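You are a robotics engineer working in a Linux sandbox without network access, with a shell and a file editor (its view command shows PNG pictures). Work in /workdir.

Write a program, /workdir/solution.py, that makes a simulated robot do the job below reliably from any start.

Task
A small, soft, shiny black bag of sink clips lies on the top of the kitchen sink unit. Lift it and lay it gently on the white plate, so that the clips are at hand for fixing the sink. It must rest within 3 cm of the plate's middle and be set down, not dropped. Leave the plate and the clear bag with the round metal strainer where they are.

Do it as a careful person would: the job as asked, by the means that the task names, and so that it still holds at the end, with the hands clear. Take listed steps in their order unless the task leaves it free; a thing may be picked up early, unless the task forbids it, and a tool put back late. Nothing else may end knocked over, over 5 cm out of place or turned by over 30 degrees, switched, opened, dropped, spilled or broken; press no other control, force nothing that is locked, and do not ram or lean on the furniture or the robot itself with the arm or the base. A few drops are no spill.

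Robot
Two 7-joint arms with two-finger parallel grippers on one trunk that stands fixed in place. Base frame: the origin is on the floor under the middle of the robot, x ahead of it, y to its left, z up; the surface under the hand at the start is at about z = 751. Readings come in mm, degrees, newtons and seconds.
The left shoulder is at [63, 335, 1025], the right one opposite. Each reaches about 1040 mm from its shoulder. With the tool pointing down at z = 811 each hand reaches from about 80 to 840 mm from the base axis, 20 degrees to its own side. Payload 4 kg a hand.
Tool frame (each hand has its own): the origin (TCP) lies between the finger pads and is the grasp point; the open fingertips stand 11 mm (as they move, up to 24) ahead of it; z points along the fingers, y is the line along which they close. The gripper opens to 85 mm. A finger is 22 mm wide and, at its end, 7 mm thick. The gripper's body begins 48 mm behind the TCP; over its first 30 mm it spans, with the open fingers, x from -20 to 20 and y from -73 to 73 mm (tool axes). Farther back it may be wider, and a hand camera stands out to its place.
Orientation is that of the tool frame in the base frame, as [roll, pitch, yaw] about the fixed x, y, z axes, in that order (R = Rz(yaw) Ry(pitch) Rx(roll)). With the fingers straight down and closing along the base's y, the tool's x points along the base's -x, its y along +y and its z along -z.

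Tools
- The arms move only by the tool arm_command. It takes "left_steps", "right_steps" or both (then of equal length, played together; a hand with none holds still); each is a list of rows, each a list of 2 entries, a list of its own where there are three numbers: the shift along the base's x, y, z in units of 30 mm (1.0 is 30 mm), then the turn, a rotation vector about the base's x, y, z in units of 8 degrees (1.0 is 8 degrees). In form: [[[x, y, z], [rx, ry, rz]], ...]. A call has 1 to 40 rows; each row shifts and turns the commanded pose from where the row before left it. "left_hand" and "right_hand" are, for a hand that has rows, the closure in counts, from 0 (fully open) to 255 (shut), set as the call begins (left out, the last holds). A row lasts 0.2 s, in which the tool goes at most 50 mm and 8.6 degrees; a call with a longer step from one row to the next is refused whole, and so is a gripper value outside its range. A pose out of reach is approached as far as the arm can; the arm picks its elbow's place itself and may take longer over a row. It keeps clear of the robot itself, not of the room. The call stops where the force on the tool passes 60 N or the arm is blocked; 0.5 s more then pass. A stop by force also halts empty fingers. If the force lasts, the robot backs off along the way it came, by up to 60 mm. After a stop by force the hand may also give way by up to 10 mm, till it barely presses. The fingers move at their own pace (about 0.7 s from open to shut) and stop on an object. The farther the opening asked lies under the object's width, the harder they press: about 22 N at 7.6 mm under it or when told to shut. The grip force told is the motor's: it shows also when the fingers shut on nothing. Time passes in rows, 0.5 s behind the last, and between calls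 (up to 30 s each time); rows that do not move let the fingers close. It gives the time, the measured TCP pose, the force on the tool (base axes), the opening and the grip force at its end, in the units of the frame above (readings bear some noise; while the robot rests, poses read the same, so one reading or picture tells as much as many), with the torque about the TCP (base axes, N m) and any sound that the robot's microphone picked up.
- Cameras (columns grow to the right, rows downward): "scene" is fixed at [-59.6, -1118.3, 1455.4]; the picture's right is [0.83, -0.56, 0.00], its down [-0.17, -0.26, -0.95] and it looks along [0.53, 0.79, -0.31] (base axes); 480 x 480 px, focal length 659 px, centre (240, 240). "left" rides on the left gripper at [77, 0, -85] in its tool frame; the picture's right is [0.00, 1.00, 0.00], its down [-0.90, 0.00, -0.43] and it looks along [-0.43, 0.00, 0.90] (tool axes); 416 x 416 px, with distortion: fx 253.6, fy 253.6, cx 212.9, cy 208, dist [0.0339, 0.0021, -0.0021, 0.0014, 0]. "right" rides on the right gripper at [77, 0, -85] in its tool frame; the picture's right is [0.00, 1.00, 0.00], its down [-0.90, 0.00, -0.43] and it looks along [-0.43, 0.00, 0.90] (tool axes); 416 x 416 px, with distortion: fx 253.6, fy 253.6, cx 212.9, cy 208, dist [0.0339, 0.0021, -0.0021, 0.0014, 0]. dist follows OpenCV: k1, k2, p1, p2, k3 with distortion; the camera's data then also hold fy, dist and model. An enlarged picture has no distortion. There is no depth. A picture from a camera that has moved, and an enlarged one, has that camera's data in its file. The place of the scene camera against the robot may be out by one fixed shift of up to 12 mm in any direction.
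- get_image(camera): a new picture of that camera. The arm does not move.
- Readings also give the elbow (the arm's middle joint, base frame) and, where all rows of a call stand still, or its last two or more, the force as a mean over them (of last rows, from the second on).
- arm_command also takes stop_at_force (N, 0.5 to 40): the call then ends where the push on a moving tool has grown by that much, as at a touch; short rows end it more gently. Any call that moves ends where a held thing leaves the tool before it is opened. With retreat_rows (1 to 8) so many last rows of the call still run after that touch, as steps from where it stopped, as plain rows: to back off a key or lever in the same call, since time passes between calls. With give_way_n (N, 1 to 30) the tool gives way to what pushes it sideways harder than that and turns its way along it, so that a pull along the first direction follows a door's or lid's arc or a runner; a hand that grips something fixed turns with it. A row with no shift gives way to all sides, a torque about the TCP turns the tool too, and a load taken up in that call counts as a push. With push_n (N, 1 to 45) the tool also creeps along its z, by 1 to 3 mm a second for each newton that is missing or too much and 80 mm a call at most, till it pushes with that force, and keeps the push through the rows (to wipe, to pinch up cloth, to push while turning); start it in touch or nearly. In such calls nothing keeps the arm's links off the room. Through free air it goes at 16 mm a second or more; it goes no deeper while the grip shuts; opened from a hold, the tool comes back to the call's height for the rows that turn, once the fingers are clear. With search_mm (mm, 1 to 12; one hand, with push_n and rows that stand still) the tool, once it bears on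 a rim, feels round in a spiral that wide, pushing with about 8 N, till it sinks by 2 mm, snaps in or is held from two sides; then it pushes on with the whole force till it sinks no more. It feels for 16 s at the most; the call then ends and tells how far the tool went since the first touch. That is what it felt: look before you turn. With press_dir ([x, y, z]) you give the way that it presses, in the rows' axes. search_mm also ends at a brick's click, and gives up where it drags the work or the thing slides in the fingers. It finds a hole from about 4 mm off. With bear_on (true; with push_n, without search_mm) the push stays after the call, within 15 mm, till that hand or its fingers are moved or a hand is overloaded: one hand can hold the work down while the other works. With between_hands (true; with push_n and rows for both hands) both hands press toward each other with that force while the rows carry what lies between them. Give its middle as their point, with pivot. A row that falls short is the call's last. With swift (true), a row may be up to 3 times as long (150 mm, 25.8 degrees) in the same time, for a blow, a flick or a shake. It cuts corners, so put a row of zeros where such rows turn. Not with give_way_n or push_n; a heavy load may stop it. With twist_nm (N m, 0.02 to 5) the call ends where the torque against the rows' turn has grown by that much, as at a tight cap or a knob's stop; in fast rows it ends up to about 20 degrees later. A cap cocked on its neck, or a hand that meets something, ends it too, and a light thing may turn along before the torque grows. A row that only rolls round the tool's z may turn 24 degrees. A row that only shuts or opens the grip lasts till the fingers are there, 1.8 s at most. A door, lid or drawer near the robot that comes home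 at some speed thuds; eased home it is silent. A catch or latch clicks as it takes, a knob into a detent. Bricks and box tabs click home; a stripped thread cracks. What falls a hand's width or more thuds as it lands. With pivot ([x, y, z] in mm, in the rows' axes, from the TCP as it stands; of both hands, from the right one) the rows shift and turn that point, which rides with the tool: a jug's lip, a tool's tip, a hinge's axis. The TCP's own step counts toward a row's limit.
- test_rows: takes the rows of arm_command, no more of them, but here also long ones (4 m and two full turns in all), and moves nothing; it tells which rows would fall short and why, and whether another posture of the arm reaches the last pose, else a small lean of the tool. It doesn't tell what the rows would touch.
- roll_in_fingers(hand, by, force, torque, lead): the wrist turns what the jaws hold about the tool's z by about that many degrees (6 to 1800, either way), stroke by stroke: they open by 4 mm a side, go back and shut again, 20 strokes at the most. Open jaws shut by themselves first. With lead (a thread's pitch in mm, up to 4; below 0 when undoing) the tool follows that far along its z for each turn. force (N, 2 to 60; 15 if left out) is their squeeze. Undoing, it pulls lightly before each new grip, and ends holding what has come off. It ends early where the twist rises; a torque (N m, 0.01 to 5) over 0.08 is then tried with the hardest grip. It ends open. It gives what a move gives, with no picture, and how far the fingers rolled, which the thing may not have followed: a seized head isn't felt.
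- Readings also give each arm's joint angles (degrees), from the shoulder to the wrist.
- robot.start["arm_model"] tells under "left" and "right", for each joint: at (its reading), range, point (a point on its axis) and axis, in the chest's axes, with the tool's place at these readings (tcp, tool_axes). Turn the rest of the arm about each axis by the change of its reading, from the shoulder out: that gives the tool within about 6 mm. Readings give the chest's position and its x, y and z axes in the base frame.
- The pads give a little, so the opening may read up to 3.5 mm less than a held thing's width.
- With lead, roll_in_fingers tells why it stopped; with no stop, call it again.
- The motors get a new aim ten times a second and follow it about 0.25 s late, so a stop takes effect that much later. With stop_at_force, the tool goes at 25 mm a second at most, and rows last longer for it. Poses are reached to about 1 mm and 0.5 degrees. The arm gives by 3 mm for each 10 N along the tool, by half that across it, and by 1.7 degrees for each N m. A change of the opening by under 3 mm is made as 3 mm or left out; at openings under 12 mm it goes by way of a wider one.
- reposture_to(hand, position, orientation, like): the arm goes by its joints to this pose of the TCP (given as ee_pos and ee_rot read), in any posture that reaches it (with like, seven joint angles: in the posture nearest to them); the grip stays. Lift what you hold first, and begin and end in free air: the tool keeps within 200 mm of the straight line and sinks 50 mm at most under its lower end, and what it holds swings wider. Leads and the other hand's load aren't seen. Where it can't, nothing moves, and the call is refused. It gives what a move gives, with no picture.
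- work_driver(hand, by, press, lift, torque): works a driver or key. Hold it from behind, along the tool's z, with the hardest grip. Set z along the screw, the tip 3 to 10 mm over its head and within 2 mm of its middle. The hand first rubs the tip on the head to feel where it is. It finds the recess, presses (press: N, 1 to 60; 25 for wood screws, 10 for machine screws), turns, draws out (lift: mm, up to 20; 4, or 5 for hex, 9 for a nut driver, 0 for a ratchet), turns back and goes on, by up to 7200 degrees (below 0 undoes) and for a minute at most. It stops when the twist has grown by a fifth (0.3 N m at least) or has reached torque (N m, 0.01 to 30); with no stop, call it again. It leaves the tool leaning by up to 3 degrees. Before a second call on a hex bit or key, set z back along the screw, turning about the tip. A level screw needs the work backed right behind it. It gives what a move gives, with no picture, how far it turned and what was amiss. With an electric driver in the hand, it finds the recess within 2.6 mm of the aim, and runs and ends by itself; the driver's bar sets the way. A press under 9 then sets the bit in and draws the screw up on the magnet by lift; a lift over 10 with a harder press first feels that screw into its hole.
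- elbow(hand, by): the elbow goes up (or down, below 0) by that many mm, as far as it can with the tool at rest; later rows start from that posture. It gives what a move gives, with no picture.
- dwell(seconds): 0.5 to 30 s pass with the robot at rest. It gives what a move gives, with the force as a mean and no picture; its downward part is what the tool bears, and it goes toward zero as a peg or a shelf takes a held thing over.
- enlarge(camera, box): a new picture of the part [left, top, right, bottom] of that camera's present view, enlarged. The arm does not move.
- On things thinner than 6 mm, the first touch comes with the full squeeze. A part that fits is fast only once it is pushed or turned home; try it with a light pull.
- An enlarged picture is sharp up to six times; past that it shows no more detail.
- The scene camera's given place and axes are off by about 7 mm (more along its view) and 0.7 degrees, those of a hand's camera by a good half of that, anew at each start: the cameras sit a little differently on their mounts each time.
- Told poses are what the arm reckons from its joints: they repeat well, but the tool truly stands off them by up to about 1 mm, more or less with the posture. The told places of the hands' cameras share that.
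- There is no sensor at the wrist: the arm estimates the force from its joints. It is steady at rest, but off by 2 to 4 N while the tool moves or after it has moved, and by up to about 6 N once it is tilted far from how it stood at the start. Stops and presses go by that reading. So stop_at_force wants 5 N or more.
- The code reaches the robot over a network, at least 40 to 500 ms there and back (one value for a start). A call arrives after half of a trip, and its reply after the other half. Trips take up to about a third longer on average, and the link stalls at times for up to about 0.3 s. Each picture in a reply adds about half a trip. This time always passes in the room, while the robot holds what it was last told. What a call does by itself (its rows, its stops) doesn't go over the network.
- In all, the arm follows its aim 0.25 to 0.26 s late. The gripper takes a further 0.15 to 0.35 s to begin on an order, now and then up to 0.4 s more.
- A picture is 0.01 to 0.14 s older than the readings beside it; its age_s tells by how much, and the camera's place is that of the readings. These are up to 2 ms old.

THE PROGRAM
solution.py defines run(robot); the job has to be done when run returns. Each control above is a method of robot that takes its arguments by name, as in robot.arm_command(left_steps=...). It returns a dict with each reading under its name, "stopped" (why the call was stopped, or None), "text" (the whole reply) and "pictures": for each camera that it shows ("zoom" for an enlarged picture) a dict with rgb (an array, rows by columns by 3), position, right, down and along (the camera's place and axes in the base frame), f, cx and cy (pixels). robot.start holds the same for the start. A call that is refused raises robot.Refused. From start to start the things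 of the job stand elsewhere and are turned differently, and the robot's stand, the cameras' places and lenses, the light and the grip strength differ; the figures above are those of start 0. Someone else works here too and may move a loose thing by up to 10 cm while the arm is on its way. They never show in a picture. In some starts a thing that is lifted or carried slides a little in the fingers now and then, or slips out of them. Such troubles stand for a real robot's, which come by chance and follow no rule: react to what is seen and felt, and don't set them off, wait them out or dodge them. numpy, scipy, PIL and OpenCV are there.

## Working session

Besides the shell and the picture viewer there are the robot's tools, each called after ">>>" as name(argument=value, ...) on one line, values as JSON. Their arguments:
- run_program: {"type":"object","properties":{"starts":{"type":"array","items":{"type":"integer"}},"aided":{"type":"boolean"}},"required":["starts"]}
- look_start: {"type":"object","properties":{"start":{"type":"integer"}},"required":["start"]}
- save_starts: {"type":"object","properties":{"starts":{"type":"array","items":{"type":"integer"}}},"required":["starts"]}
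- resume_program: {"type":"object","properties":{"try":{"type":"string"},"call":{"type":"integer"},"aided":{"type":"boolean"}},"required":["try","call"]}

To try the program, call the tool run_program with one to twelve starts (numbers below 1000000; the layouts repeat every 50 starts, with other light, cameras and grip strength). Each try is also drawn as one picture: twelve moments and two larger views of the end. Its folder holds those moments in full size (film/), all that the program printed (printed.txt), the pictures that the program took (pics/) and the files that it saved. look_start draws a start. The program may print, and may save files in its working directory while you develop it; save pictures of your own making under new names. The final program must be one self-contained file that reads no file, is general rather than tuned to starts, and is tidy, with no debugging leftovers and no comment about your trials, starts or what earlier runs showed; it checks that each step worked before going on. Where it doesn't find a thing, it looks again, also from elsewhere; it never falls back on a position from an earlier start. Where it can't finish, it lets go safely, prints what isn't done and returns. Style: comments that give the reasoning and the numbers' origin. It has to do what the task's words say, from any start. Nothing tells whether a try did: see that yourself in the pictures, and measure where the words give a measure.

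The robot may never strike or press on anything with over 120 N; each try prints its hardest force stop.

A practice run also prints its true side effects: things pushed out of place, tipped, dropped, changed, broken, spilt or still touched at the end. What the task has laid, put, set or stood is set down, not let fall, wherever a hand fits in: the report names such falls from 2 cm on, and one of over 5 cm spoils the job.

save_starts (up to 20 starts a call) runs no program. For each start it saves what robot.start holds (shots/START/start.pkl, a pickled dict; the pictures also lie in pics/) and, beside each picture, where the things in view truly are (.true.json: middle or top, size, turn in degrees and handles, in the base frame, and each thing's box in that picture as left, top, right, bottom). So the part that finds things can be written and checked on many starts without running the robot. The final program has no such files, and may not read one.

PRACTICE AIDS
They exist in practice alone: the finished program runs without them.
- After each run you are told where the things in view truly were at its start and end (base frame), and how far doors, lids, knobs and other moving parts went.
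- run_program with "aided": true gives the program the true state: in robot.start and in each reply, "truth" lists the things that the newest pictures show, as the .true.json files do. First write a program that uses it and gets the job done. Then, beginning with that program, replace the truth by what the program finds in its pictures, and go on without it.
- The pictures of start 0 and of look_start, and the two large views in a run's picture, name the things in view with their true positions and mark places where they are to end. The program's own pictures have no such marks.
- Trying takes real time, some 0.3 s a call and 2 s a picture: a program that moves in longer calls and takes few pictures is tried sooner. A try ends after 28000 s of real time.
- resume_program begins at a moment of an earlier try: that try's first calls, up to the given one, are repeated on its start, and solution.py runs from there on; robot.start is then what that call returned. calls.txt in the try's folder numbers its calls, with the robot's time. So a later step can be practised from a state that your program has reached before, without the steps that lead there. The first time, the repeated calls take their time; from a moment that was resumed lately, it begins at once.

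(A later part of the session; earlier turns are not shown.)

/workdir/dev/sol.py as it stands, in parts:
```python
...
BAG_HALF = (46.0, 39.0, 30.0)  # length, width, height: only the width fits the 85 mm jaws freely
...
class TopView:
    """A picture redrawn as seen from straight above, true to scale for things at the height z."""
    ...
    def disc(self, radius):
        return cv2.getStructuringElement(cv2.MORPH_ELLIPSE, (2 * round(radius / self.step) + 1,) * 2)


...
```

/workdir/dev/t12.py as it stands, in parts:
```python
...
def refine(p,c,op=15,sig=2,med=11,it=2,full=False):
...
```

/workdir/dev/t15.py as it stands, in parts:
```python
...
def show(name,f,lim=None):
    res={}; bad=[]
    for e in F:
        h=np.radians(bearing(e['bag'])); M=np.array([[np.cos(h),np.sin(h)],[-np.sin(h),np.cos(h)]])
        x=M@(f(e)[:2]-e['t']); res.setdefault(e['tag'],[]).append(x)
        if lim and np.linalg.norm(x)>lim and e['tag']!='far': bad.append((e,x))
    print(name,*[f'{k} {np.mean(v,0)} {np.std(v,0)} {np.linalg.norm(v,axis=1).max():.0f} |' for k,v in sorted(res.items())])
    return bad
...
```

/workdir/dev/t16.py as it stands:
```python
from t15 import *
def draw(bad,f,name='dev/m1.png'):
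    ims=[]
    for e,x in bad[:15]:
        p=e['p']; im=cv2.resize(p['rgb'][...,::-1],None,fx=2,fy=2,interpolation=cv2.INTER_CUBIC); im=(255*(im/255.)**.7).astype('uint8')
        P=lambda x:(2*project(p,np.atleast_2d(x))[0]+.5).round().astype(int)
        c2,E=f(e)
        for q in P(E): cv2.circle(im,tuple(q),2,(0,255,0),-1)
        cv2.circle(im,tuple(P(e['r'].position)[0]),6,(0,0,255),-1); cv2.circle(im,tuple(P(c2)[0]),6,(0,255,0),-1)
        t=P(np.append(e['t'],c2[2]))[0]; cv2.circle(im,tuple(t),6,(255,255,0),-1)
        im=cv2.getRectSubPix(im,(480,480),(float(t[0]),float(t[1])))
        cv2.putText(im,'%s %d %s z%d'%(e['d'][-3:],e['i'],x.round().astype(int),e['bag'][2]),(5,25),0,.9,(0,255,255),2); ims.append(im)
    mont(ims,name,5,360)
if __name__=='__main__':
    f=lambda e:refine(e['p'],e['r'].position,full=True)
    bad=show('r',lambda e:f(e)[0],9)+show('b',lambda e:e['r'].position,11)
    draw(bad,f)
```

View /workdir/dev/m1.png

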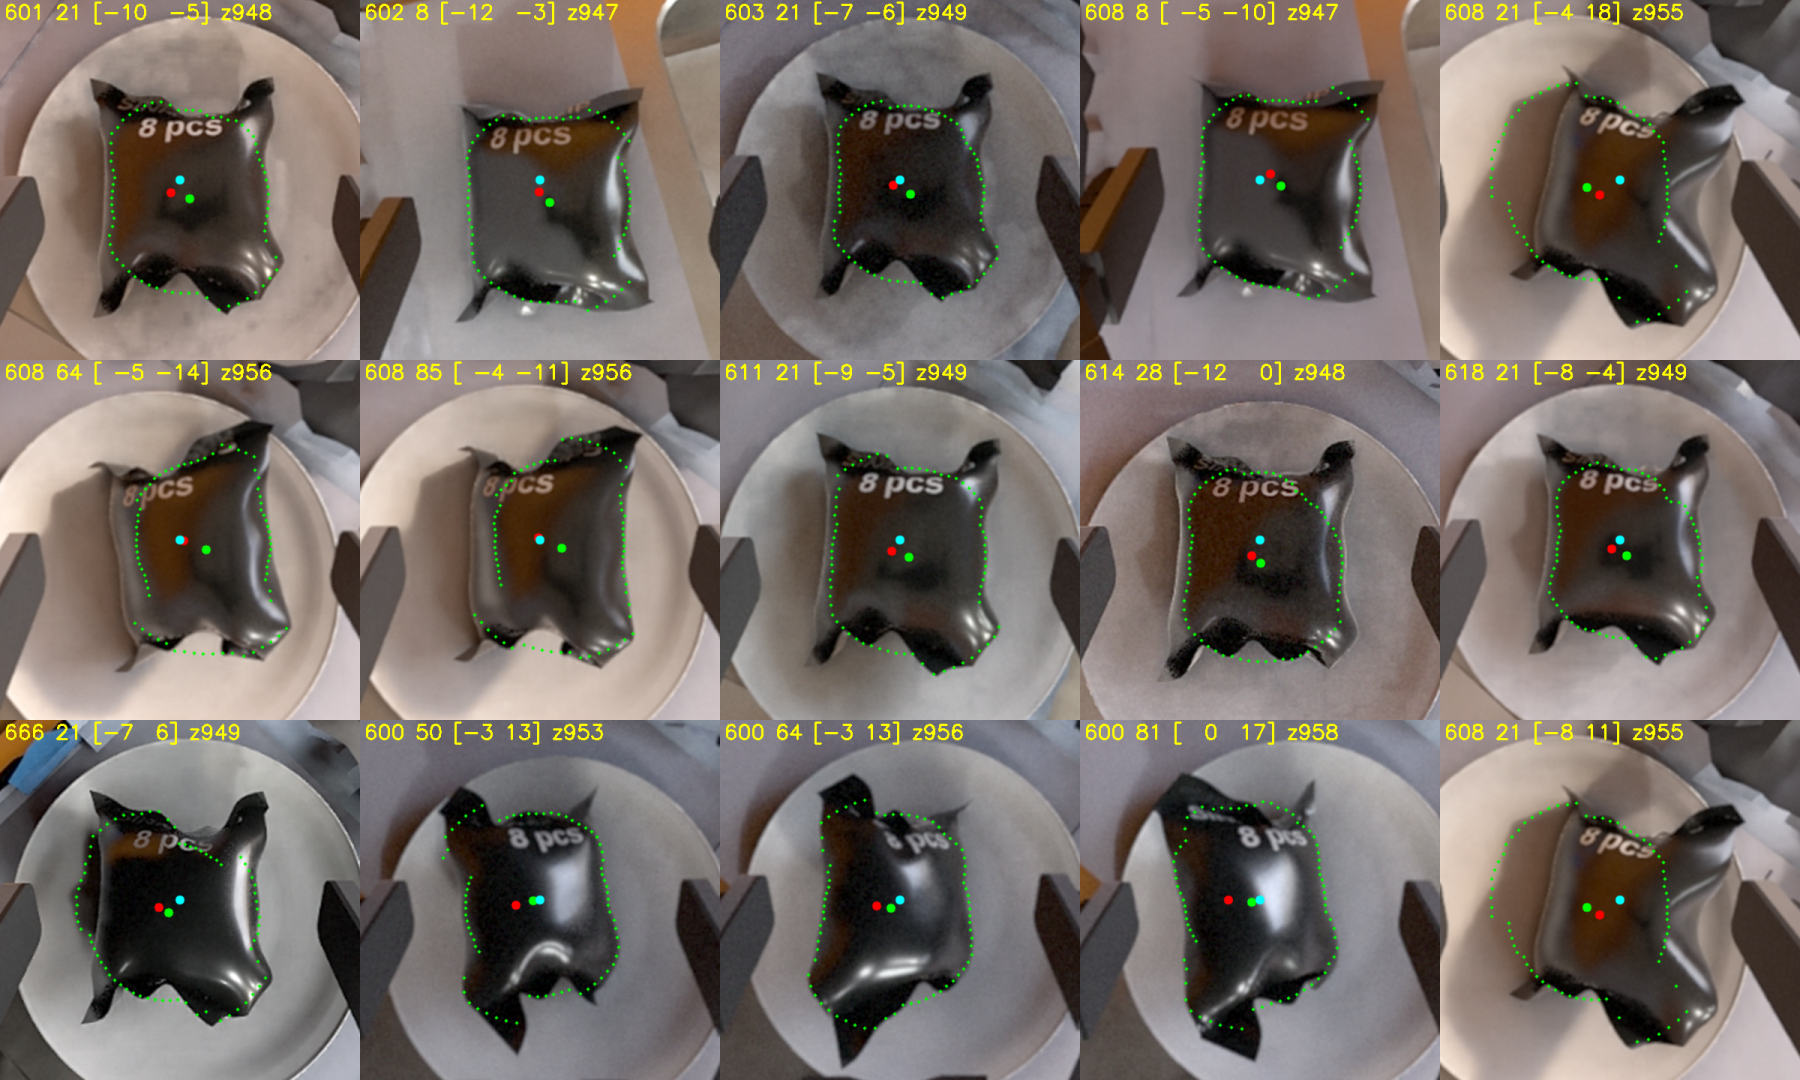

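```bash
cd /workdir; cat > dev/t17.py <<'EOF'
from t16 import *
import time
def grab(e,inner=22,outer=78,it=3,step=1.5,op=12):
    c=e['r'].position; v=TopView(e['p'],c[2],c[:2],(95,95),step)
    x,y=np.moveaxis(v.xy-c[:2],-1,0); a=np.radians(e['r'].yaw); cs,sn=np.cos(a),np.sin(a)
    out=np.maximum(abs(cs*x+sn*y)-BAG_HALF[0],abs(cs*y-sn*x)-BAG_HALF[1])
    m=np.where(out<-15,cv2.GC_FGD,np.where(out<3,cv2.GC_PR_FGD,np.where(out<22,cv2.GC_PR_BGD,cv2.GC_BGD))).astype('uint8')
    m[~v.valid&(out>0)]=cv2.GC_BGD
    im=(255*(v.rgb/255)**.6).astype('uint8'); cv2.setRNGSeed(0)
    cv2.grabCut(im,m,None,np.zeros((1,65)),np.zeros((1,65)),it,cv2.GC_INIT_WITH_MASK)
    b=cv2.morphologyEx((m&1).astype('uint8'),cv2.MORPH_OPEN,v.disc(op))>0
    edge=b&~(cv2.erode(b.astype('uint8'),np.ones((3,3)))>0)
    return np.append(v.xy[b].mean(0),c[2]),np.insert(v.xy[edge][::2],2,c[2],axis=1)
if __name__=='__main__':
    for w in (0,.3,.5,.7,1):
        show(w,lambda e:w*refine(e['p'],e['r'].position)+(1-w)*e['r'].position)
    for op in (4,12,18):
      for it in (1,3):
        t=time.time(); show(('grab',op,it),lambda e:grab(e,op=op,it=it)[0]); print(time.time()-t,len(F))
    draw(show('g',lambda e:grab(e)[0],7),grab)
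EOF
python dev/t17.py
```

```text
0 far [-0.1 -4.3] [ 4.5  3.3] 18 | hover [ 1.8  1.8] [ 3.1  2.8] 7 | up [-2.6  6.3] [ 2.7  3.4] 17 |
0.3 far [ 0.4 -3.6] [ 4.4  3.2] 16 | hover [ 0.6  1.1] [ 3.0  2.8] 8 | up [-3.1  4.0] [ 2.6  3.5] 14 |
0.5 far [ 0.8 -3.1] [ 4.4  3.1] 14 | hover [-0.3  0.6] [ 3.0  2.8] 9 | up [-3.5  2.6] [ 2.7  3.8] 15 |
0.7 far [ 1.2 -2.7] [ 4.5  3.1] 13 | hover [-1.1  0.1] [ 3.0  2.8] 10 | up [-3.8  1.1] [ 2.9  4.1] 16 |
1 far [ 1.8 -2.0] [ 4.7  3.0] 11 | hover [-2.4 -0.6] [ 3.1  2.9] 13 | up [-4.3 -1.2] [ 3.2  4.8] 18 |
('grab', 4, 1) far [-1.5 -3.2] [ 3.8  3.2] 14 | hover [-4.0 -2.9] [ 3.3  3.0] 15 | up [-2.2 -0.5] [ 3.7  3.6] 18 |
1.702709436416626 116
('grab', 4, 3) far [-1.8 -3.1] [ 3.8  3.3] 13 | hover [-4.0 -2.9] [ 3.3  3.0] 15 | up [-2.4 -0.5] [ 3.8  3.6] 18 |
3.3951873779296875 116
('grab', 12, 1) far [-0.8 -3.9] [ 3.7  3.2] 13 | hover [-4.5 -2.0] [ 3.4  3.0] 16 | up [-3.7 -0.8] [ 4.2  4.0] 18 |
1.9288396835327148 116
('grab', 12, 3) far [-1.0 -3.7] [ 3.7  3.2] 13 | hover [-4.6 -1.9] [ 3.4  3.0] 16 | up [-4.5 -1.1] [ 4.5  4.1] 18 |
3.390993595123291 116
('grab', 18, 1) far [ 0.5 -2.6] [ 3.5  3.1] 13 | hover [-4.7 -0.8] [ 3.4  3.0] 15 | up [-4.8 -0.5] [ 4.4  3.7] 19 |
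2.109004259109497 116
('grab', 18, 3) far [ 0.4 -2.5] [ 3.5  3.1] 12 | hover [-4.7 -0.8] [ 3.4  3.0] 15 | up [-5.9 -0.6] [ 4.9  3.7] 19 |
3.4661097526550293 116
g far [-1.0 -3.7] [ 3.7  3.2] 13 | hover [-4.6 -1.9] [ 3.4  3.0] 16 | up [-4.5 -1.1] [ 4.5  4.1] 18 |
```

View /workdir/dev/m1.png

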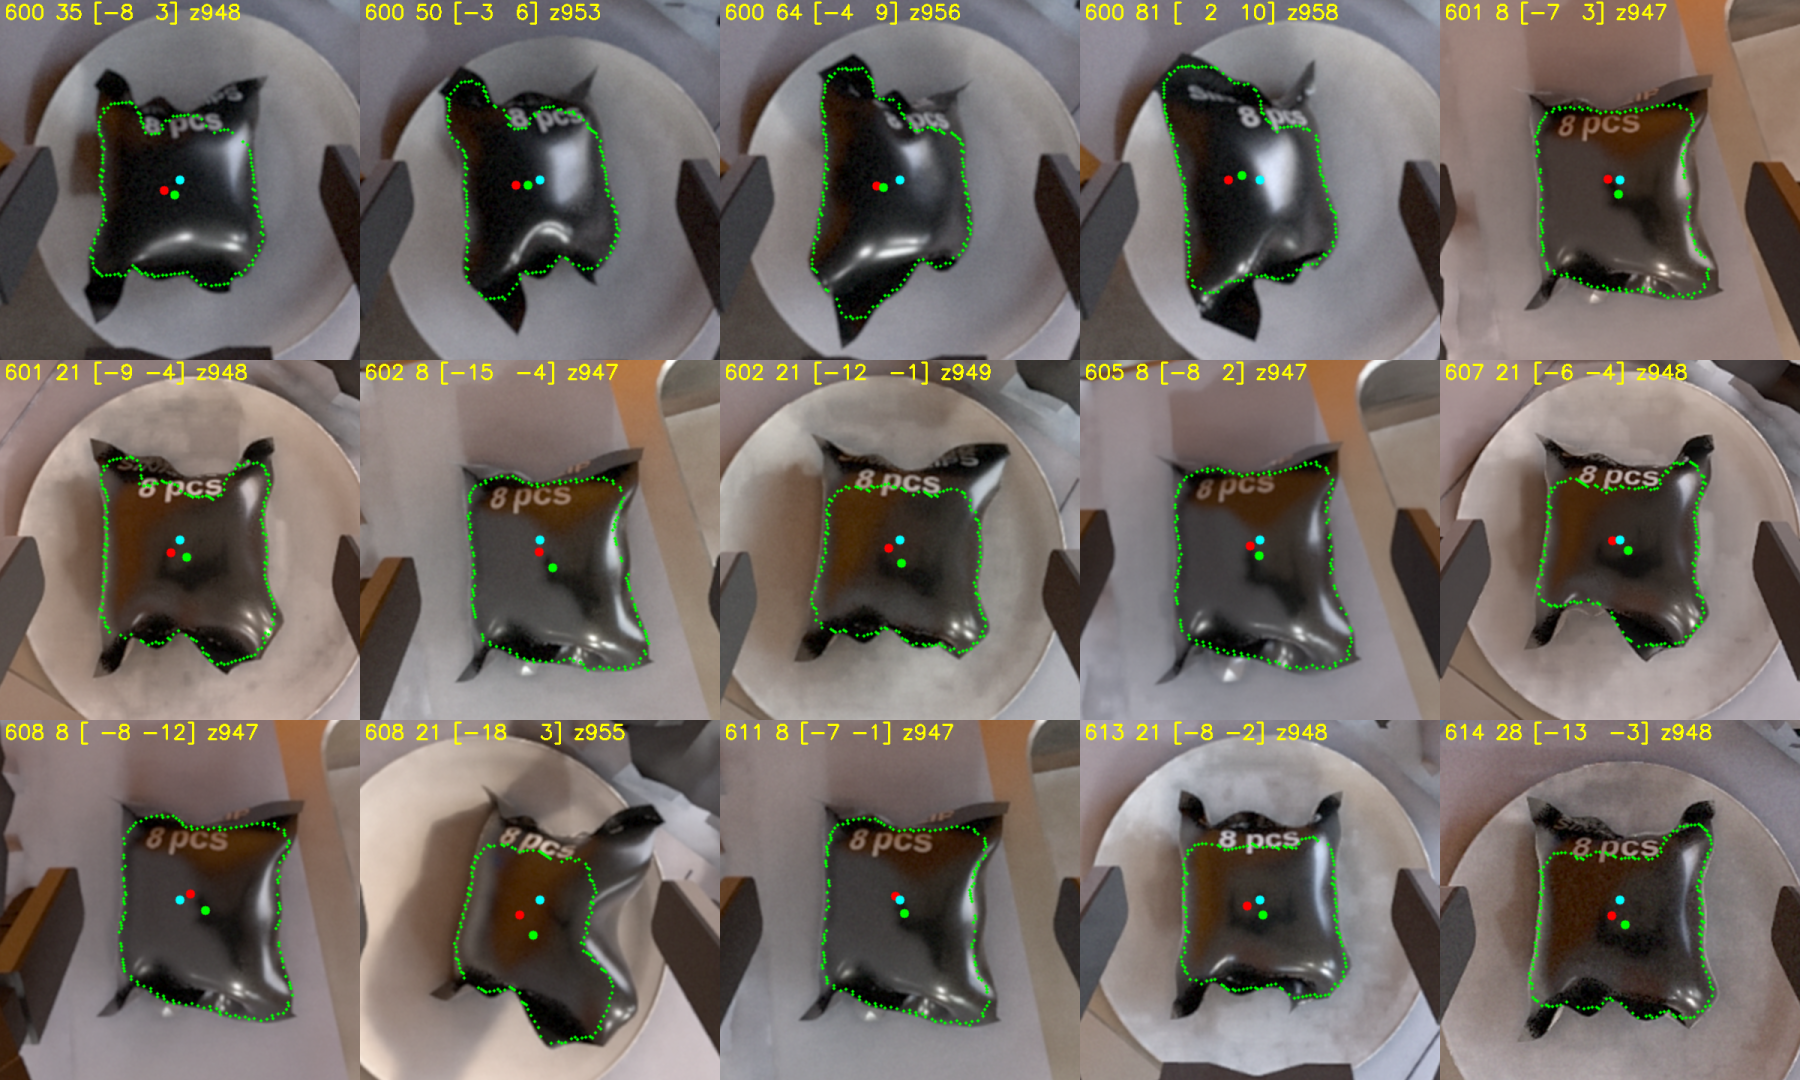

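```bash
cd /workdir; cat > dev/t18.py <<'EOF'
from t16 import *
import time
def grab(e,pre=5,it=2,step=1.5,op=6,mode='hull',mo=22,mi=15):
    c=e['r'].position; v=TopView(e['p'],c[2],c[:2],(100,100),step)
    x,y=np.moveaxis(v.xy-c[:2],-1,0); a=np.radians(e['r'].yaw); cs,sn=np.cos(a),np.sin(a)
    out=np.maximum(abs(cs*x+sn*y)-BAG_HALF[0],abs(cs*y-sn*x)-BAG_HALF[1])
    m=np.where(out<-mi,cv2.GC_FGD,np.where(out<3,cv2.GC_PR_FGD,np.where(out<mo,cv2.GC_PR_BGD,cv2.GC_BGD))).astype('uint8')
    m[~v.valid&(out>0)]=cv2.GC_BGD
    im=(255*(v.rgb/255)**.6).astype('uint8'); cv2.setRNGSeed(0)
    if pre: im=cv2.morphologyEx(im,cv2.MORPH_OPEN,v.disc(pre))
    cv2.grabCut(im,m,None,np.zeros((1,65)),np.zeros((1,65)),it,cv2.GC_INIT_WITH_MASK)
    b=cv2.morphologyEx((m&1).astype('uint8'),cv2.MORPH_OPEN,v.disc(op))>0
    edge=b&~(cv2.erode(b.astype('uint8'),np.ones((3,3)))>0)
    P=v.xy[b].astype('float32')
    if mode=='hull': M=cv2.moments(cv2.convexHull(P)); ctr=np.array([M['m10'],M['m01']])/M['m00']
    elif mode=='rect': ctr=np.array(cv2.minAreaRect(P)[0])
    else: ctr=P.mean(0)
    return np.append(ctr,c[2]),np.insert(v.xy[edge][::2],2,c[2],axis=1)
if __name__=='__main__':
    for pre in (0,3,5,8):
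      for op in (3,8):
        for mode in ('mean','hull','rect'):
          show((pre,op,mode),lambda e:grab(e,pre=pre,op=op,mode=mode)[0])
    draw(show('g',lambda e:grab(e)[0],7),grab)
EOF
python dev/t18.py
```

```text
(0, 3, 'mean') far [-1.5 -3.1] [ 3.8  3.3] 13 | hover [-3.9 -2.9] [ 3.3  3.1] 15 | up [-2.2 -0.4] [ 3.5  3.6] 15 |
(0, 3, 'hull') far [-2.4 -3.2] [ 3.9  3.8] 12 | hover [-3.2 -5.4] [ 3.6  3.2] 16 | up [-0.2 -0.4] [ 3.9  3.8] 15 |
(0, 3, 'rect') far [ 0.2 -2.4] [ 4.5  3.4] 14 | hover [-5.7 -4.6] [ 3.4  3.1] 17 | up [-0.9 -1.4] [ 3.8  2.6] 13 |
(0, 8, 'mean') far [-1.2 -3.5] [ 4.0  3.3] 13 | hover [-4.0 -2.8] [ 3.2  3.0] 15 | up [-2.9 -0.9] [ 3.6  3.8] 15 |
(0, 8, 'hull') far [-2.3 -4.1] [ 4.2  3.7] 14 | hover [-3.3 -5.4] [ 3.3  2.9] 16 | up [-1.1 -1.5] [ 3.5  4.1] 14 |
(0, 8, 'rect') far [ 0.3 -2.5] [ 4.4  3.3] 15 | hover [-5.7 -3.6] [ 4.2  3.2] 17 | up [-1.3 -1.7] [ 3.9  2.6] 13 |
(3, 3, 'mean') far [-1.6 -2.8] [ 3.7  3.3] 15 | hover [-4.3 -3.5] [ 3.3  3.0] 15 | up [-1.4 -0.5] [ 3.2  4.8] 12 |
(3, 3, 'hull') far [-2.3 -3.1] [ 3.9  3.7] 15 | hover [-3.4 -5.2] [ 3.7  3.2] 16 | up [-0.1  0.6] [ 3.8  4.1] 14 |
(3, 3, 'rect') far [ 0.8 -2.1] [ 4.4  3.5] 14 | hover [-5.7 -4.5] [ 3.1  2.9] 15 | up [-0.8  0.3] [ 3.7  4.0] 13 |
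(3, 8, 'mean') far [-1.6 -3.0] [ 3.8  3.3] 15 | hover [-4.4 -3.4] [ 3.2  2.9] 15 | up [-1.8 -1.2] [ 3.2  5.1] 12 |
(3, 8, 'hull') far [-2.4 -3.8] [ 4.0  3.5] 17 | hover [-3.6 -5.5] [ 3.3  3.0] 16 | up [-1.0 -1.8] [ 3.6  5.4] 12 |
(3, 8, 'rect') far [ 0.5 -2.5] [ 4.3  3.3] 15 | hover [-6.0 -3.7] [ 3.4  3.0] 17 | up [-0.8 -0.6] [ 4.2  4.8] 13 |
(5, 3, 'mean') far [-1.6 -2.7] [ 3.9  3.3] 15 | hover [-4.3 -3.4] [ 3.3  3.0] 15 | up [-1.2 -0.3] [ 2.9  5.0] 17 |
(5, 3, 'hull') far [-2.3 -3.0] [ 4.1  3.7] 15 | hover [-3.4 -5.1] [ 3.6  3.3] 16 | up [ 0.2  0.5] [ 3.4  4.3] 16 |
(5, 3, 'rect') far [ 0.6 -2.1] [ 4.7  3.5] 14 | hover [-5.8 -4.5] [ 3.0  3.0] 16 | up [-0.9  0.5] [ 3.3  4.1] 14 |
(5, 8, 'mean') far [-1.6 -2.8] [ 4.0  3.3] 15 | hover [-4.4 -3.4] [ 3.2  3.0] 15 | up [-1.5 -1.1] [ 2.9  5.4] 17 |
(5, 8, 'hull') far [-2.3 -3.7] [ 4.3  3.5] 17 | hover [-3.6 -5.3] [ 3.3  3.1] 16 | up [-0.6 -1.8] [ 3.2  5.6] 16 |
(5, 8, 'rect') far [ 0.2 -2.4] [ 4.6  3.3] 15 | hover [-6.0 -3.6] [ 3.4  3.1] 17 | up [-1.0 -0.7] [ 3.8  5.0] 14 |
(8, 3, 'mean') far [-1.8 -2.6] [ 3.7  3.3] 15 | hover [-4.5 -3.1] [ 3.3  3.0] 15 | up [-1.2 -0.7] [ 2.9  5.0] 17 |
(8, 3, 'hull') far [-2.4 -3.0] [ 3.9  3.6] 15 | hover [-3.7 -4.8] [ 3.6  3.0] 15 | up [ 0.4  0.3] [ 3.4  4.1] 16 |
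(8, 3, 'rect') far [ 0.3 -2.1] [ 4.4  3.3] 14 | hover [-5.7 -4.3] [ 3.0  3.0] 15 | up [-0.8  0.0] [ 3.3  3.9] 13 |
(8, 8, 'mean') far [-1.9 -2.8] [ 3.8  3.3] 15 | hover [-4.6 -3.1] [ 3.1  3.1] 15 | up [-1.5 -1.4] [ 2.9  5.4] 17 |
(8, 8, 'hull') far [-2.5 -3.6] [ 4.1  3.5] 17 | hover [-3.7 -5.1] [ 3.2  3.1] 16 | up [-0.6 -2.1] [ 3.1  5.5] 16 |
(8, 8, 'rect') far [-0.1 -2.4] [ 4.2  3.1] 15 | hover [-6.0 -3.4] [ 3.3  3.1] 16 | up [-0.8 -0.9] [ 3.6  5.0] 14 |
g far [-2.5 -3.6] [ 4.2  3.5] 17 | hover [-3.4 -5.5] [ 3.3  3.1] 16 | up [-0.1 -1.5] [ 3.4  5.4] 16 |
```

View /workdir/dev/m1.png

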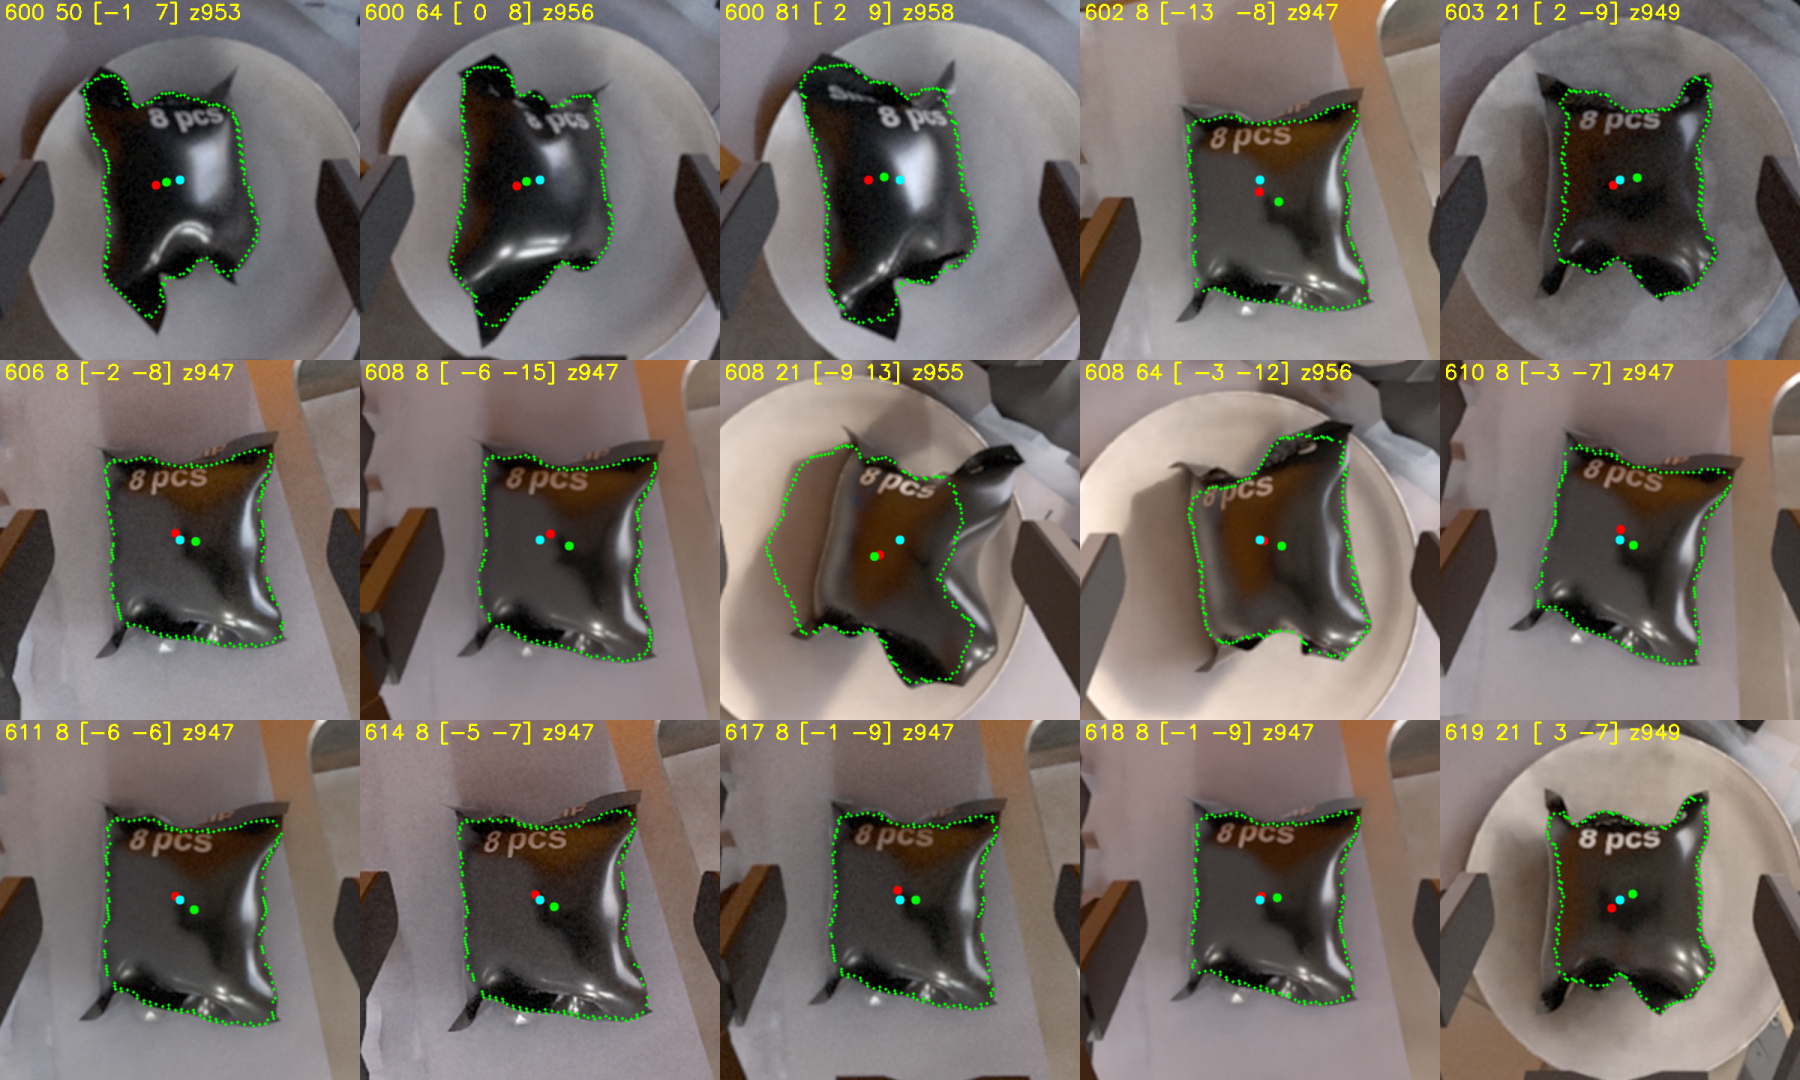

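```bash
cd /workdir; (cat dev/sol.py dev/fault.py; echo "KINDS=['slip','slip','lift','late']; ALLOWED_OFFSET=24") > solution.py
```

```text
(no output)
```

>>> run_program(starts=[800,801,802,803,805,808,810,811,812,814,816,818], aided=true)

```text
start 800: the program ran to its end; ended at 116 s after 65 calls; force stops 0; side effects: none; picture: runs/016_start800/film.png
truly, at the start (base frame, mm): sink clip pack middle [674.0, 297.0, 947.0]; side plate middle [594.0, -336.0, 927.0], turned -128.0 degrees; strainer kit bag middle [420.0, 320.0, 935.0]; bagged sink strainer middle [420.0, 320.0, 928.0], turned -90.0 degrees
truly, at the end (base frame, mm): sink clip pack middle [526.0, -185.0, 783.0]; side plate middle [594.0, -336.0, 927.0], turned -128.0 degrees; strainer kit bag middle [420.0, 320.0, 935.0]; bagged sink strainer middle [420.0, 320.0, 928.0], turned -90.0 degrees
fault slip 0.79
Looking for the bag again: it is not in the fingers.
Looking for the bag again: it is not in the fingers.
Not done: the bag is not laid on the plate, because it was never seen twice in the same place.

start 801: the program ran to its end; ended at 75 s after 40 calls; force stops 0; side effects: none; picture: runs/016_start801/film.png
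truly, at the start (base frame, mm): sink clip pack middle [674.0, 347.0, 947.0]; side plate middle [409.0, -300.0, 927.0], turned 175.0 degrees; strainer kit bag middle [420.0, 370.0, 935.0]; bagged sink strainer middle [420.0, 370.0, 928.0], turned -90.0 degrees
truly, at the end (base frame, mm): sink clip pack middle [421.0, -298.0, 948.0]; side plate middle [409.0, -300.0, 927.0], turned 175.0 degrees
fault late 0.62
Looking for the bag again: it slid out before it was set down.
Done: the bag lies 19 mm from the plate's middle.

start 802: the program ran to its end; ended at 90 s after 41 calls; force stops 0; side effects: none; picture: runs/016_start802/film.png
truly, at the start (base frame, mm): sink clip pack middle [624.0, 297.0, 947.0]; side plate middle [464.0, -355.0, 927.0], turned 165.0 degrees; strainer kit bag middle [370.0, 320.0, 935.0]; bagged sink strainer middle [370.0, 320.0, 928.0], turned -90.0 degrees
truly, at the end (base frame, mm): sink clip pack middle [484.0, -352.0, 951.0]; side plate middle [464.0, -355.0, 927.0], turned 165.0 degrees
fault slip 0.36
Looking for the bag again: it is not in the fingers.
Done: the bag lies 21 mm from the plate's middle.

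start 803: the program ran to its end; ended at 68 s after 40 calls; force stops 0; side effects: none; picture: runs/016_start803/film.png
truly, at the start (base frame, mm): sink clip pack middle [724.0, 347.0, 947.0]; side plate middle [443.0, -272.0, 927.0], turned -87.0 degrees; strainer kit bag middle [470.0, 370.0, 935.0]; bagged sink strainer middle [470.0, 370.0, 928.0], turned -90.0 degrees
truly, at the end (base frame, mm): sink clip pack middle [450.0, -276.0, 949.0]; side plate middle [443.0, -272.0, 927.0], turned -87.0 degrees
fault late 0.24
Looking for the bag again: it slid out before it was set down.
Done: the bag lies 6 mm from the plate's middle.

start 805: the program ran to its end; ended at 88 s after 46 calls; force stops 0; side effects: none; picture: runs/016_start805/film.png
truly, at the start (base frame, mm): sink clip pack middle [674.0, 347.0, 947.0]; side plate middle [665.0, -315.0, 927.0], turned 65.0 degrees; strainer kit bag middle [420.0, 370.0, 935.0]; bagged sink strainer middle [420.0, 370.0, 928.0], turned -90.0 degrees
truly, at the end (base frame, mm): sink clip pack middle [672.0, -320.0, 949.0]; side plate middle [665.0, -315.0, 927.0], turned 65.0 degrees
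fault lift 0.45
Beginning again: the left hand didn't get to [ 675.  347. 1012.].
Done: the bag lies 9 mm from the plate's middle.

start 808: the program ran to its end; ended at 66 s after 34 calls; force stops 0; side effects: none; picture: runs/016_start808/film.png
truly, at the start (base frame, mm): sink clip pack middle [624.0, 347.0, 947.0]; side plate middle [474.0, -317.0, 927.0], turned -153.0 degrees; strainer kit bag middle [370.0, 370.0, 935.0]; bagged sink strainer middle [370.0, 370.0, 928.0], turned -90.0 degrees
truly, at the end (base frame, mm): sink clip pack middle [474.0, -315.0, 949.0]; side plate middle [474.0, -317.0, 927.0], turned -153.0 degrees
fault lift 0.81
Looking for the bag again: it is not in the fingers.
Done: the bag lies 9 mm from the plate's middle.

start 810: the program ran to its end; ended at 68 s after 38 calls; force stops 0; side effects: none; picture: runs/016_start810/film.png
truly, at the start (base frame, mm): sink clip pack middle [624.0, 397.0, 947.0]; side plate middle [354.0, -221.0, 927.0], turned 8.0 degrees; strainer kit bag middle [370.0, 420.0, 935.0]; bagged sink strainer middle [370.0, 420.0, 928.0], turned -90.0 degrees
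truly, at the end (base frame, mm): sink clip pack middle [349.0, -221.0, 949.0]; side plate middle [354.0, -221.0, 927.0], turned 8.0 degrees
fault slip 0.27
Looking for the bag again: it is not in the fingers.
Done: the bag lies 2 mm from the plate's middle.

start 811: the program ran to its end; ended at 59 s after 29 calls; force stops 0; side effects: none; picture: runs/016_start811/film.png
truly, at the start (base frame, mm): sink clip pack middle [624.0, 347.0, 947.0]; side plate middle [328.0, -288.0, 927.0], turned -57.0 degrees; strainer kit bag middle [370.0, 370.0, 935.0]; bagged sink strainer middle [370.0, 370.0, 928.0], turned -90.0 degrees
truly, at the end (base frame, mm): sink clip pack middle [321.0, -293.0, 951.0]; side plate middle [328.0, -288.0, 927.0], turned -57.0 degrees
fault late 0.74
Done: the bag lies 4 mm from the plate's middle.

start 812: the program ran to its end; ended at 78 s after 39 calls; force stops 0; side effects: none; picture: runs/016_start812/film.png
truly, at the start (base frame, mm): sink clip pack middle [674.0, 347.0, 947.0]; side plate middle [626.0, -298.0, 927.0], turned 132.0 degrees; strainer kit bag middle [420.0, 370.0, 935.0]; bagged sink strainer middle [420.0, 370.0, 928.0], turned -90.0 degrees
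truly, at the end (base frame, mm): sink clip pack middle [624.0, -288.0, 949.0]; side plate middle [626.0, -298.0, 927.0], turned 132.0 degrees
fault lift 0.2
Beginning again: the left hand didn't get to [ 672.  350. 1012.].
Done: the bag lies 15 mm from the plate's middle.

start 814: the program ran to its end; ended at 74 s after 38 calls; force stops 0; side effects: none; picture: runs/016_start814/film.png
truly, at the start (base frame, mm): sink clip pack middle [624.0, 297.0, 947.0]; side plate middle [579.0, -328.0, 927.0], turned 162.0 degrees; strainer kit bag middle [370.0, 320.0, 935.0]; bagged sink strainer middle [370.0, 320.0, 928.0], turned -90.0 degrees
truly, at the end (base frame, mm): sink clip pack middle [581.0, -325.0, 944.0]; side plate middle [579.0, -328.0, 927.0], turned 162.0 degrees
fault slip 0.98
Looking for the bag again: it is not in the fingers.
Done: the bag lies 12 mm from the plate's middle.

start 816: the program ran to its end; ended at 82 s after 38 calls; force stops 0; side effects: none; picture: runs/016_start816/film.png
truly, at the start (base frame, mm): sink clip pack middle [624.0, 397.0, 947.0]; side plate middle [630.0, -270.0, 927.0], turned 175.0 degrees; strainer kit bag middle [370.0, 420.0, 935.0]; bagged sink strainer middle [370.0, 420.0, 928.0], turned -90.0 degrees
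truly, at the end (base frame, mm): sink clip pack middle [634.0, -273.0, 950.0]; side plate middle [630.0, -270.0, 927.0], turned 175.0 degrees
fault slip 0.45
Looking for the bag again: it is not in the fingers.
Done: the bag lies 5 mm from the plate's middle.

start 818: the program ran to its end; ended at 44 s after 21 calls; force stops 0; side effects: none; picture: runs/016_start818/film.png
truly, at the start (base frame, mm): sink clip pack middle [774.0, 347.0, 947.0]; side plate middle [561.0, -301.0, 927.0], turned 112.0 degrees; strainer kit bag middle [520.0, 370.0, 935.0]; bagged sink strainer middle [520.0, 370.0, 928.0], turned -90.0 degrees
truly, at the end (base frame, mm): sink clip pack middle [517.0, -147.0, 788.0]; side plate middle [561.0, -301.0, 927.0], turned 112.0 degrees
fault slip 0.86
Looking for the bag again: it is not in the fingers.
Not done: the bag is not laid on the plate, because it lies where the hand doesn't fit.
```

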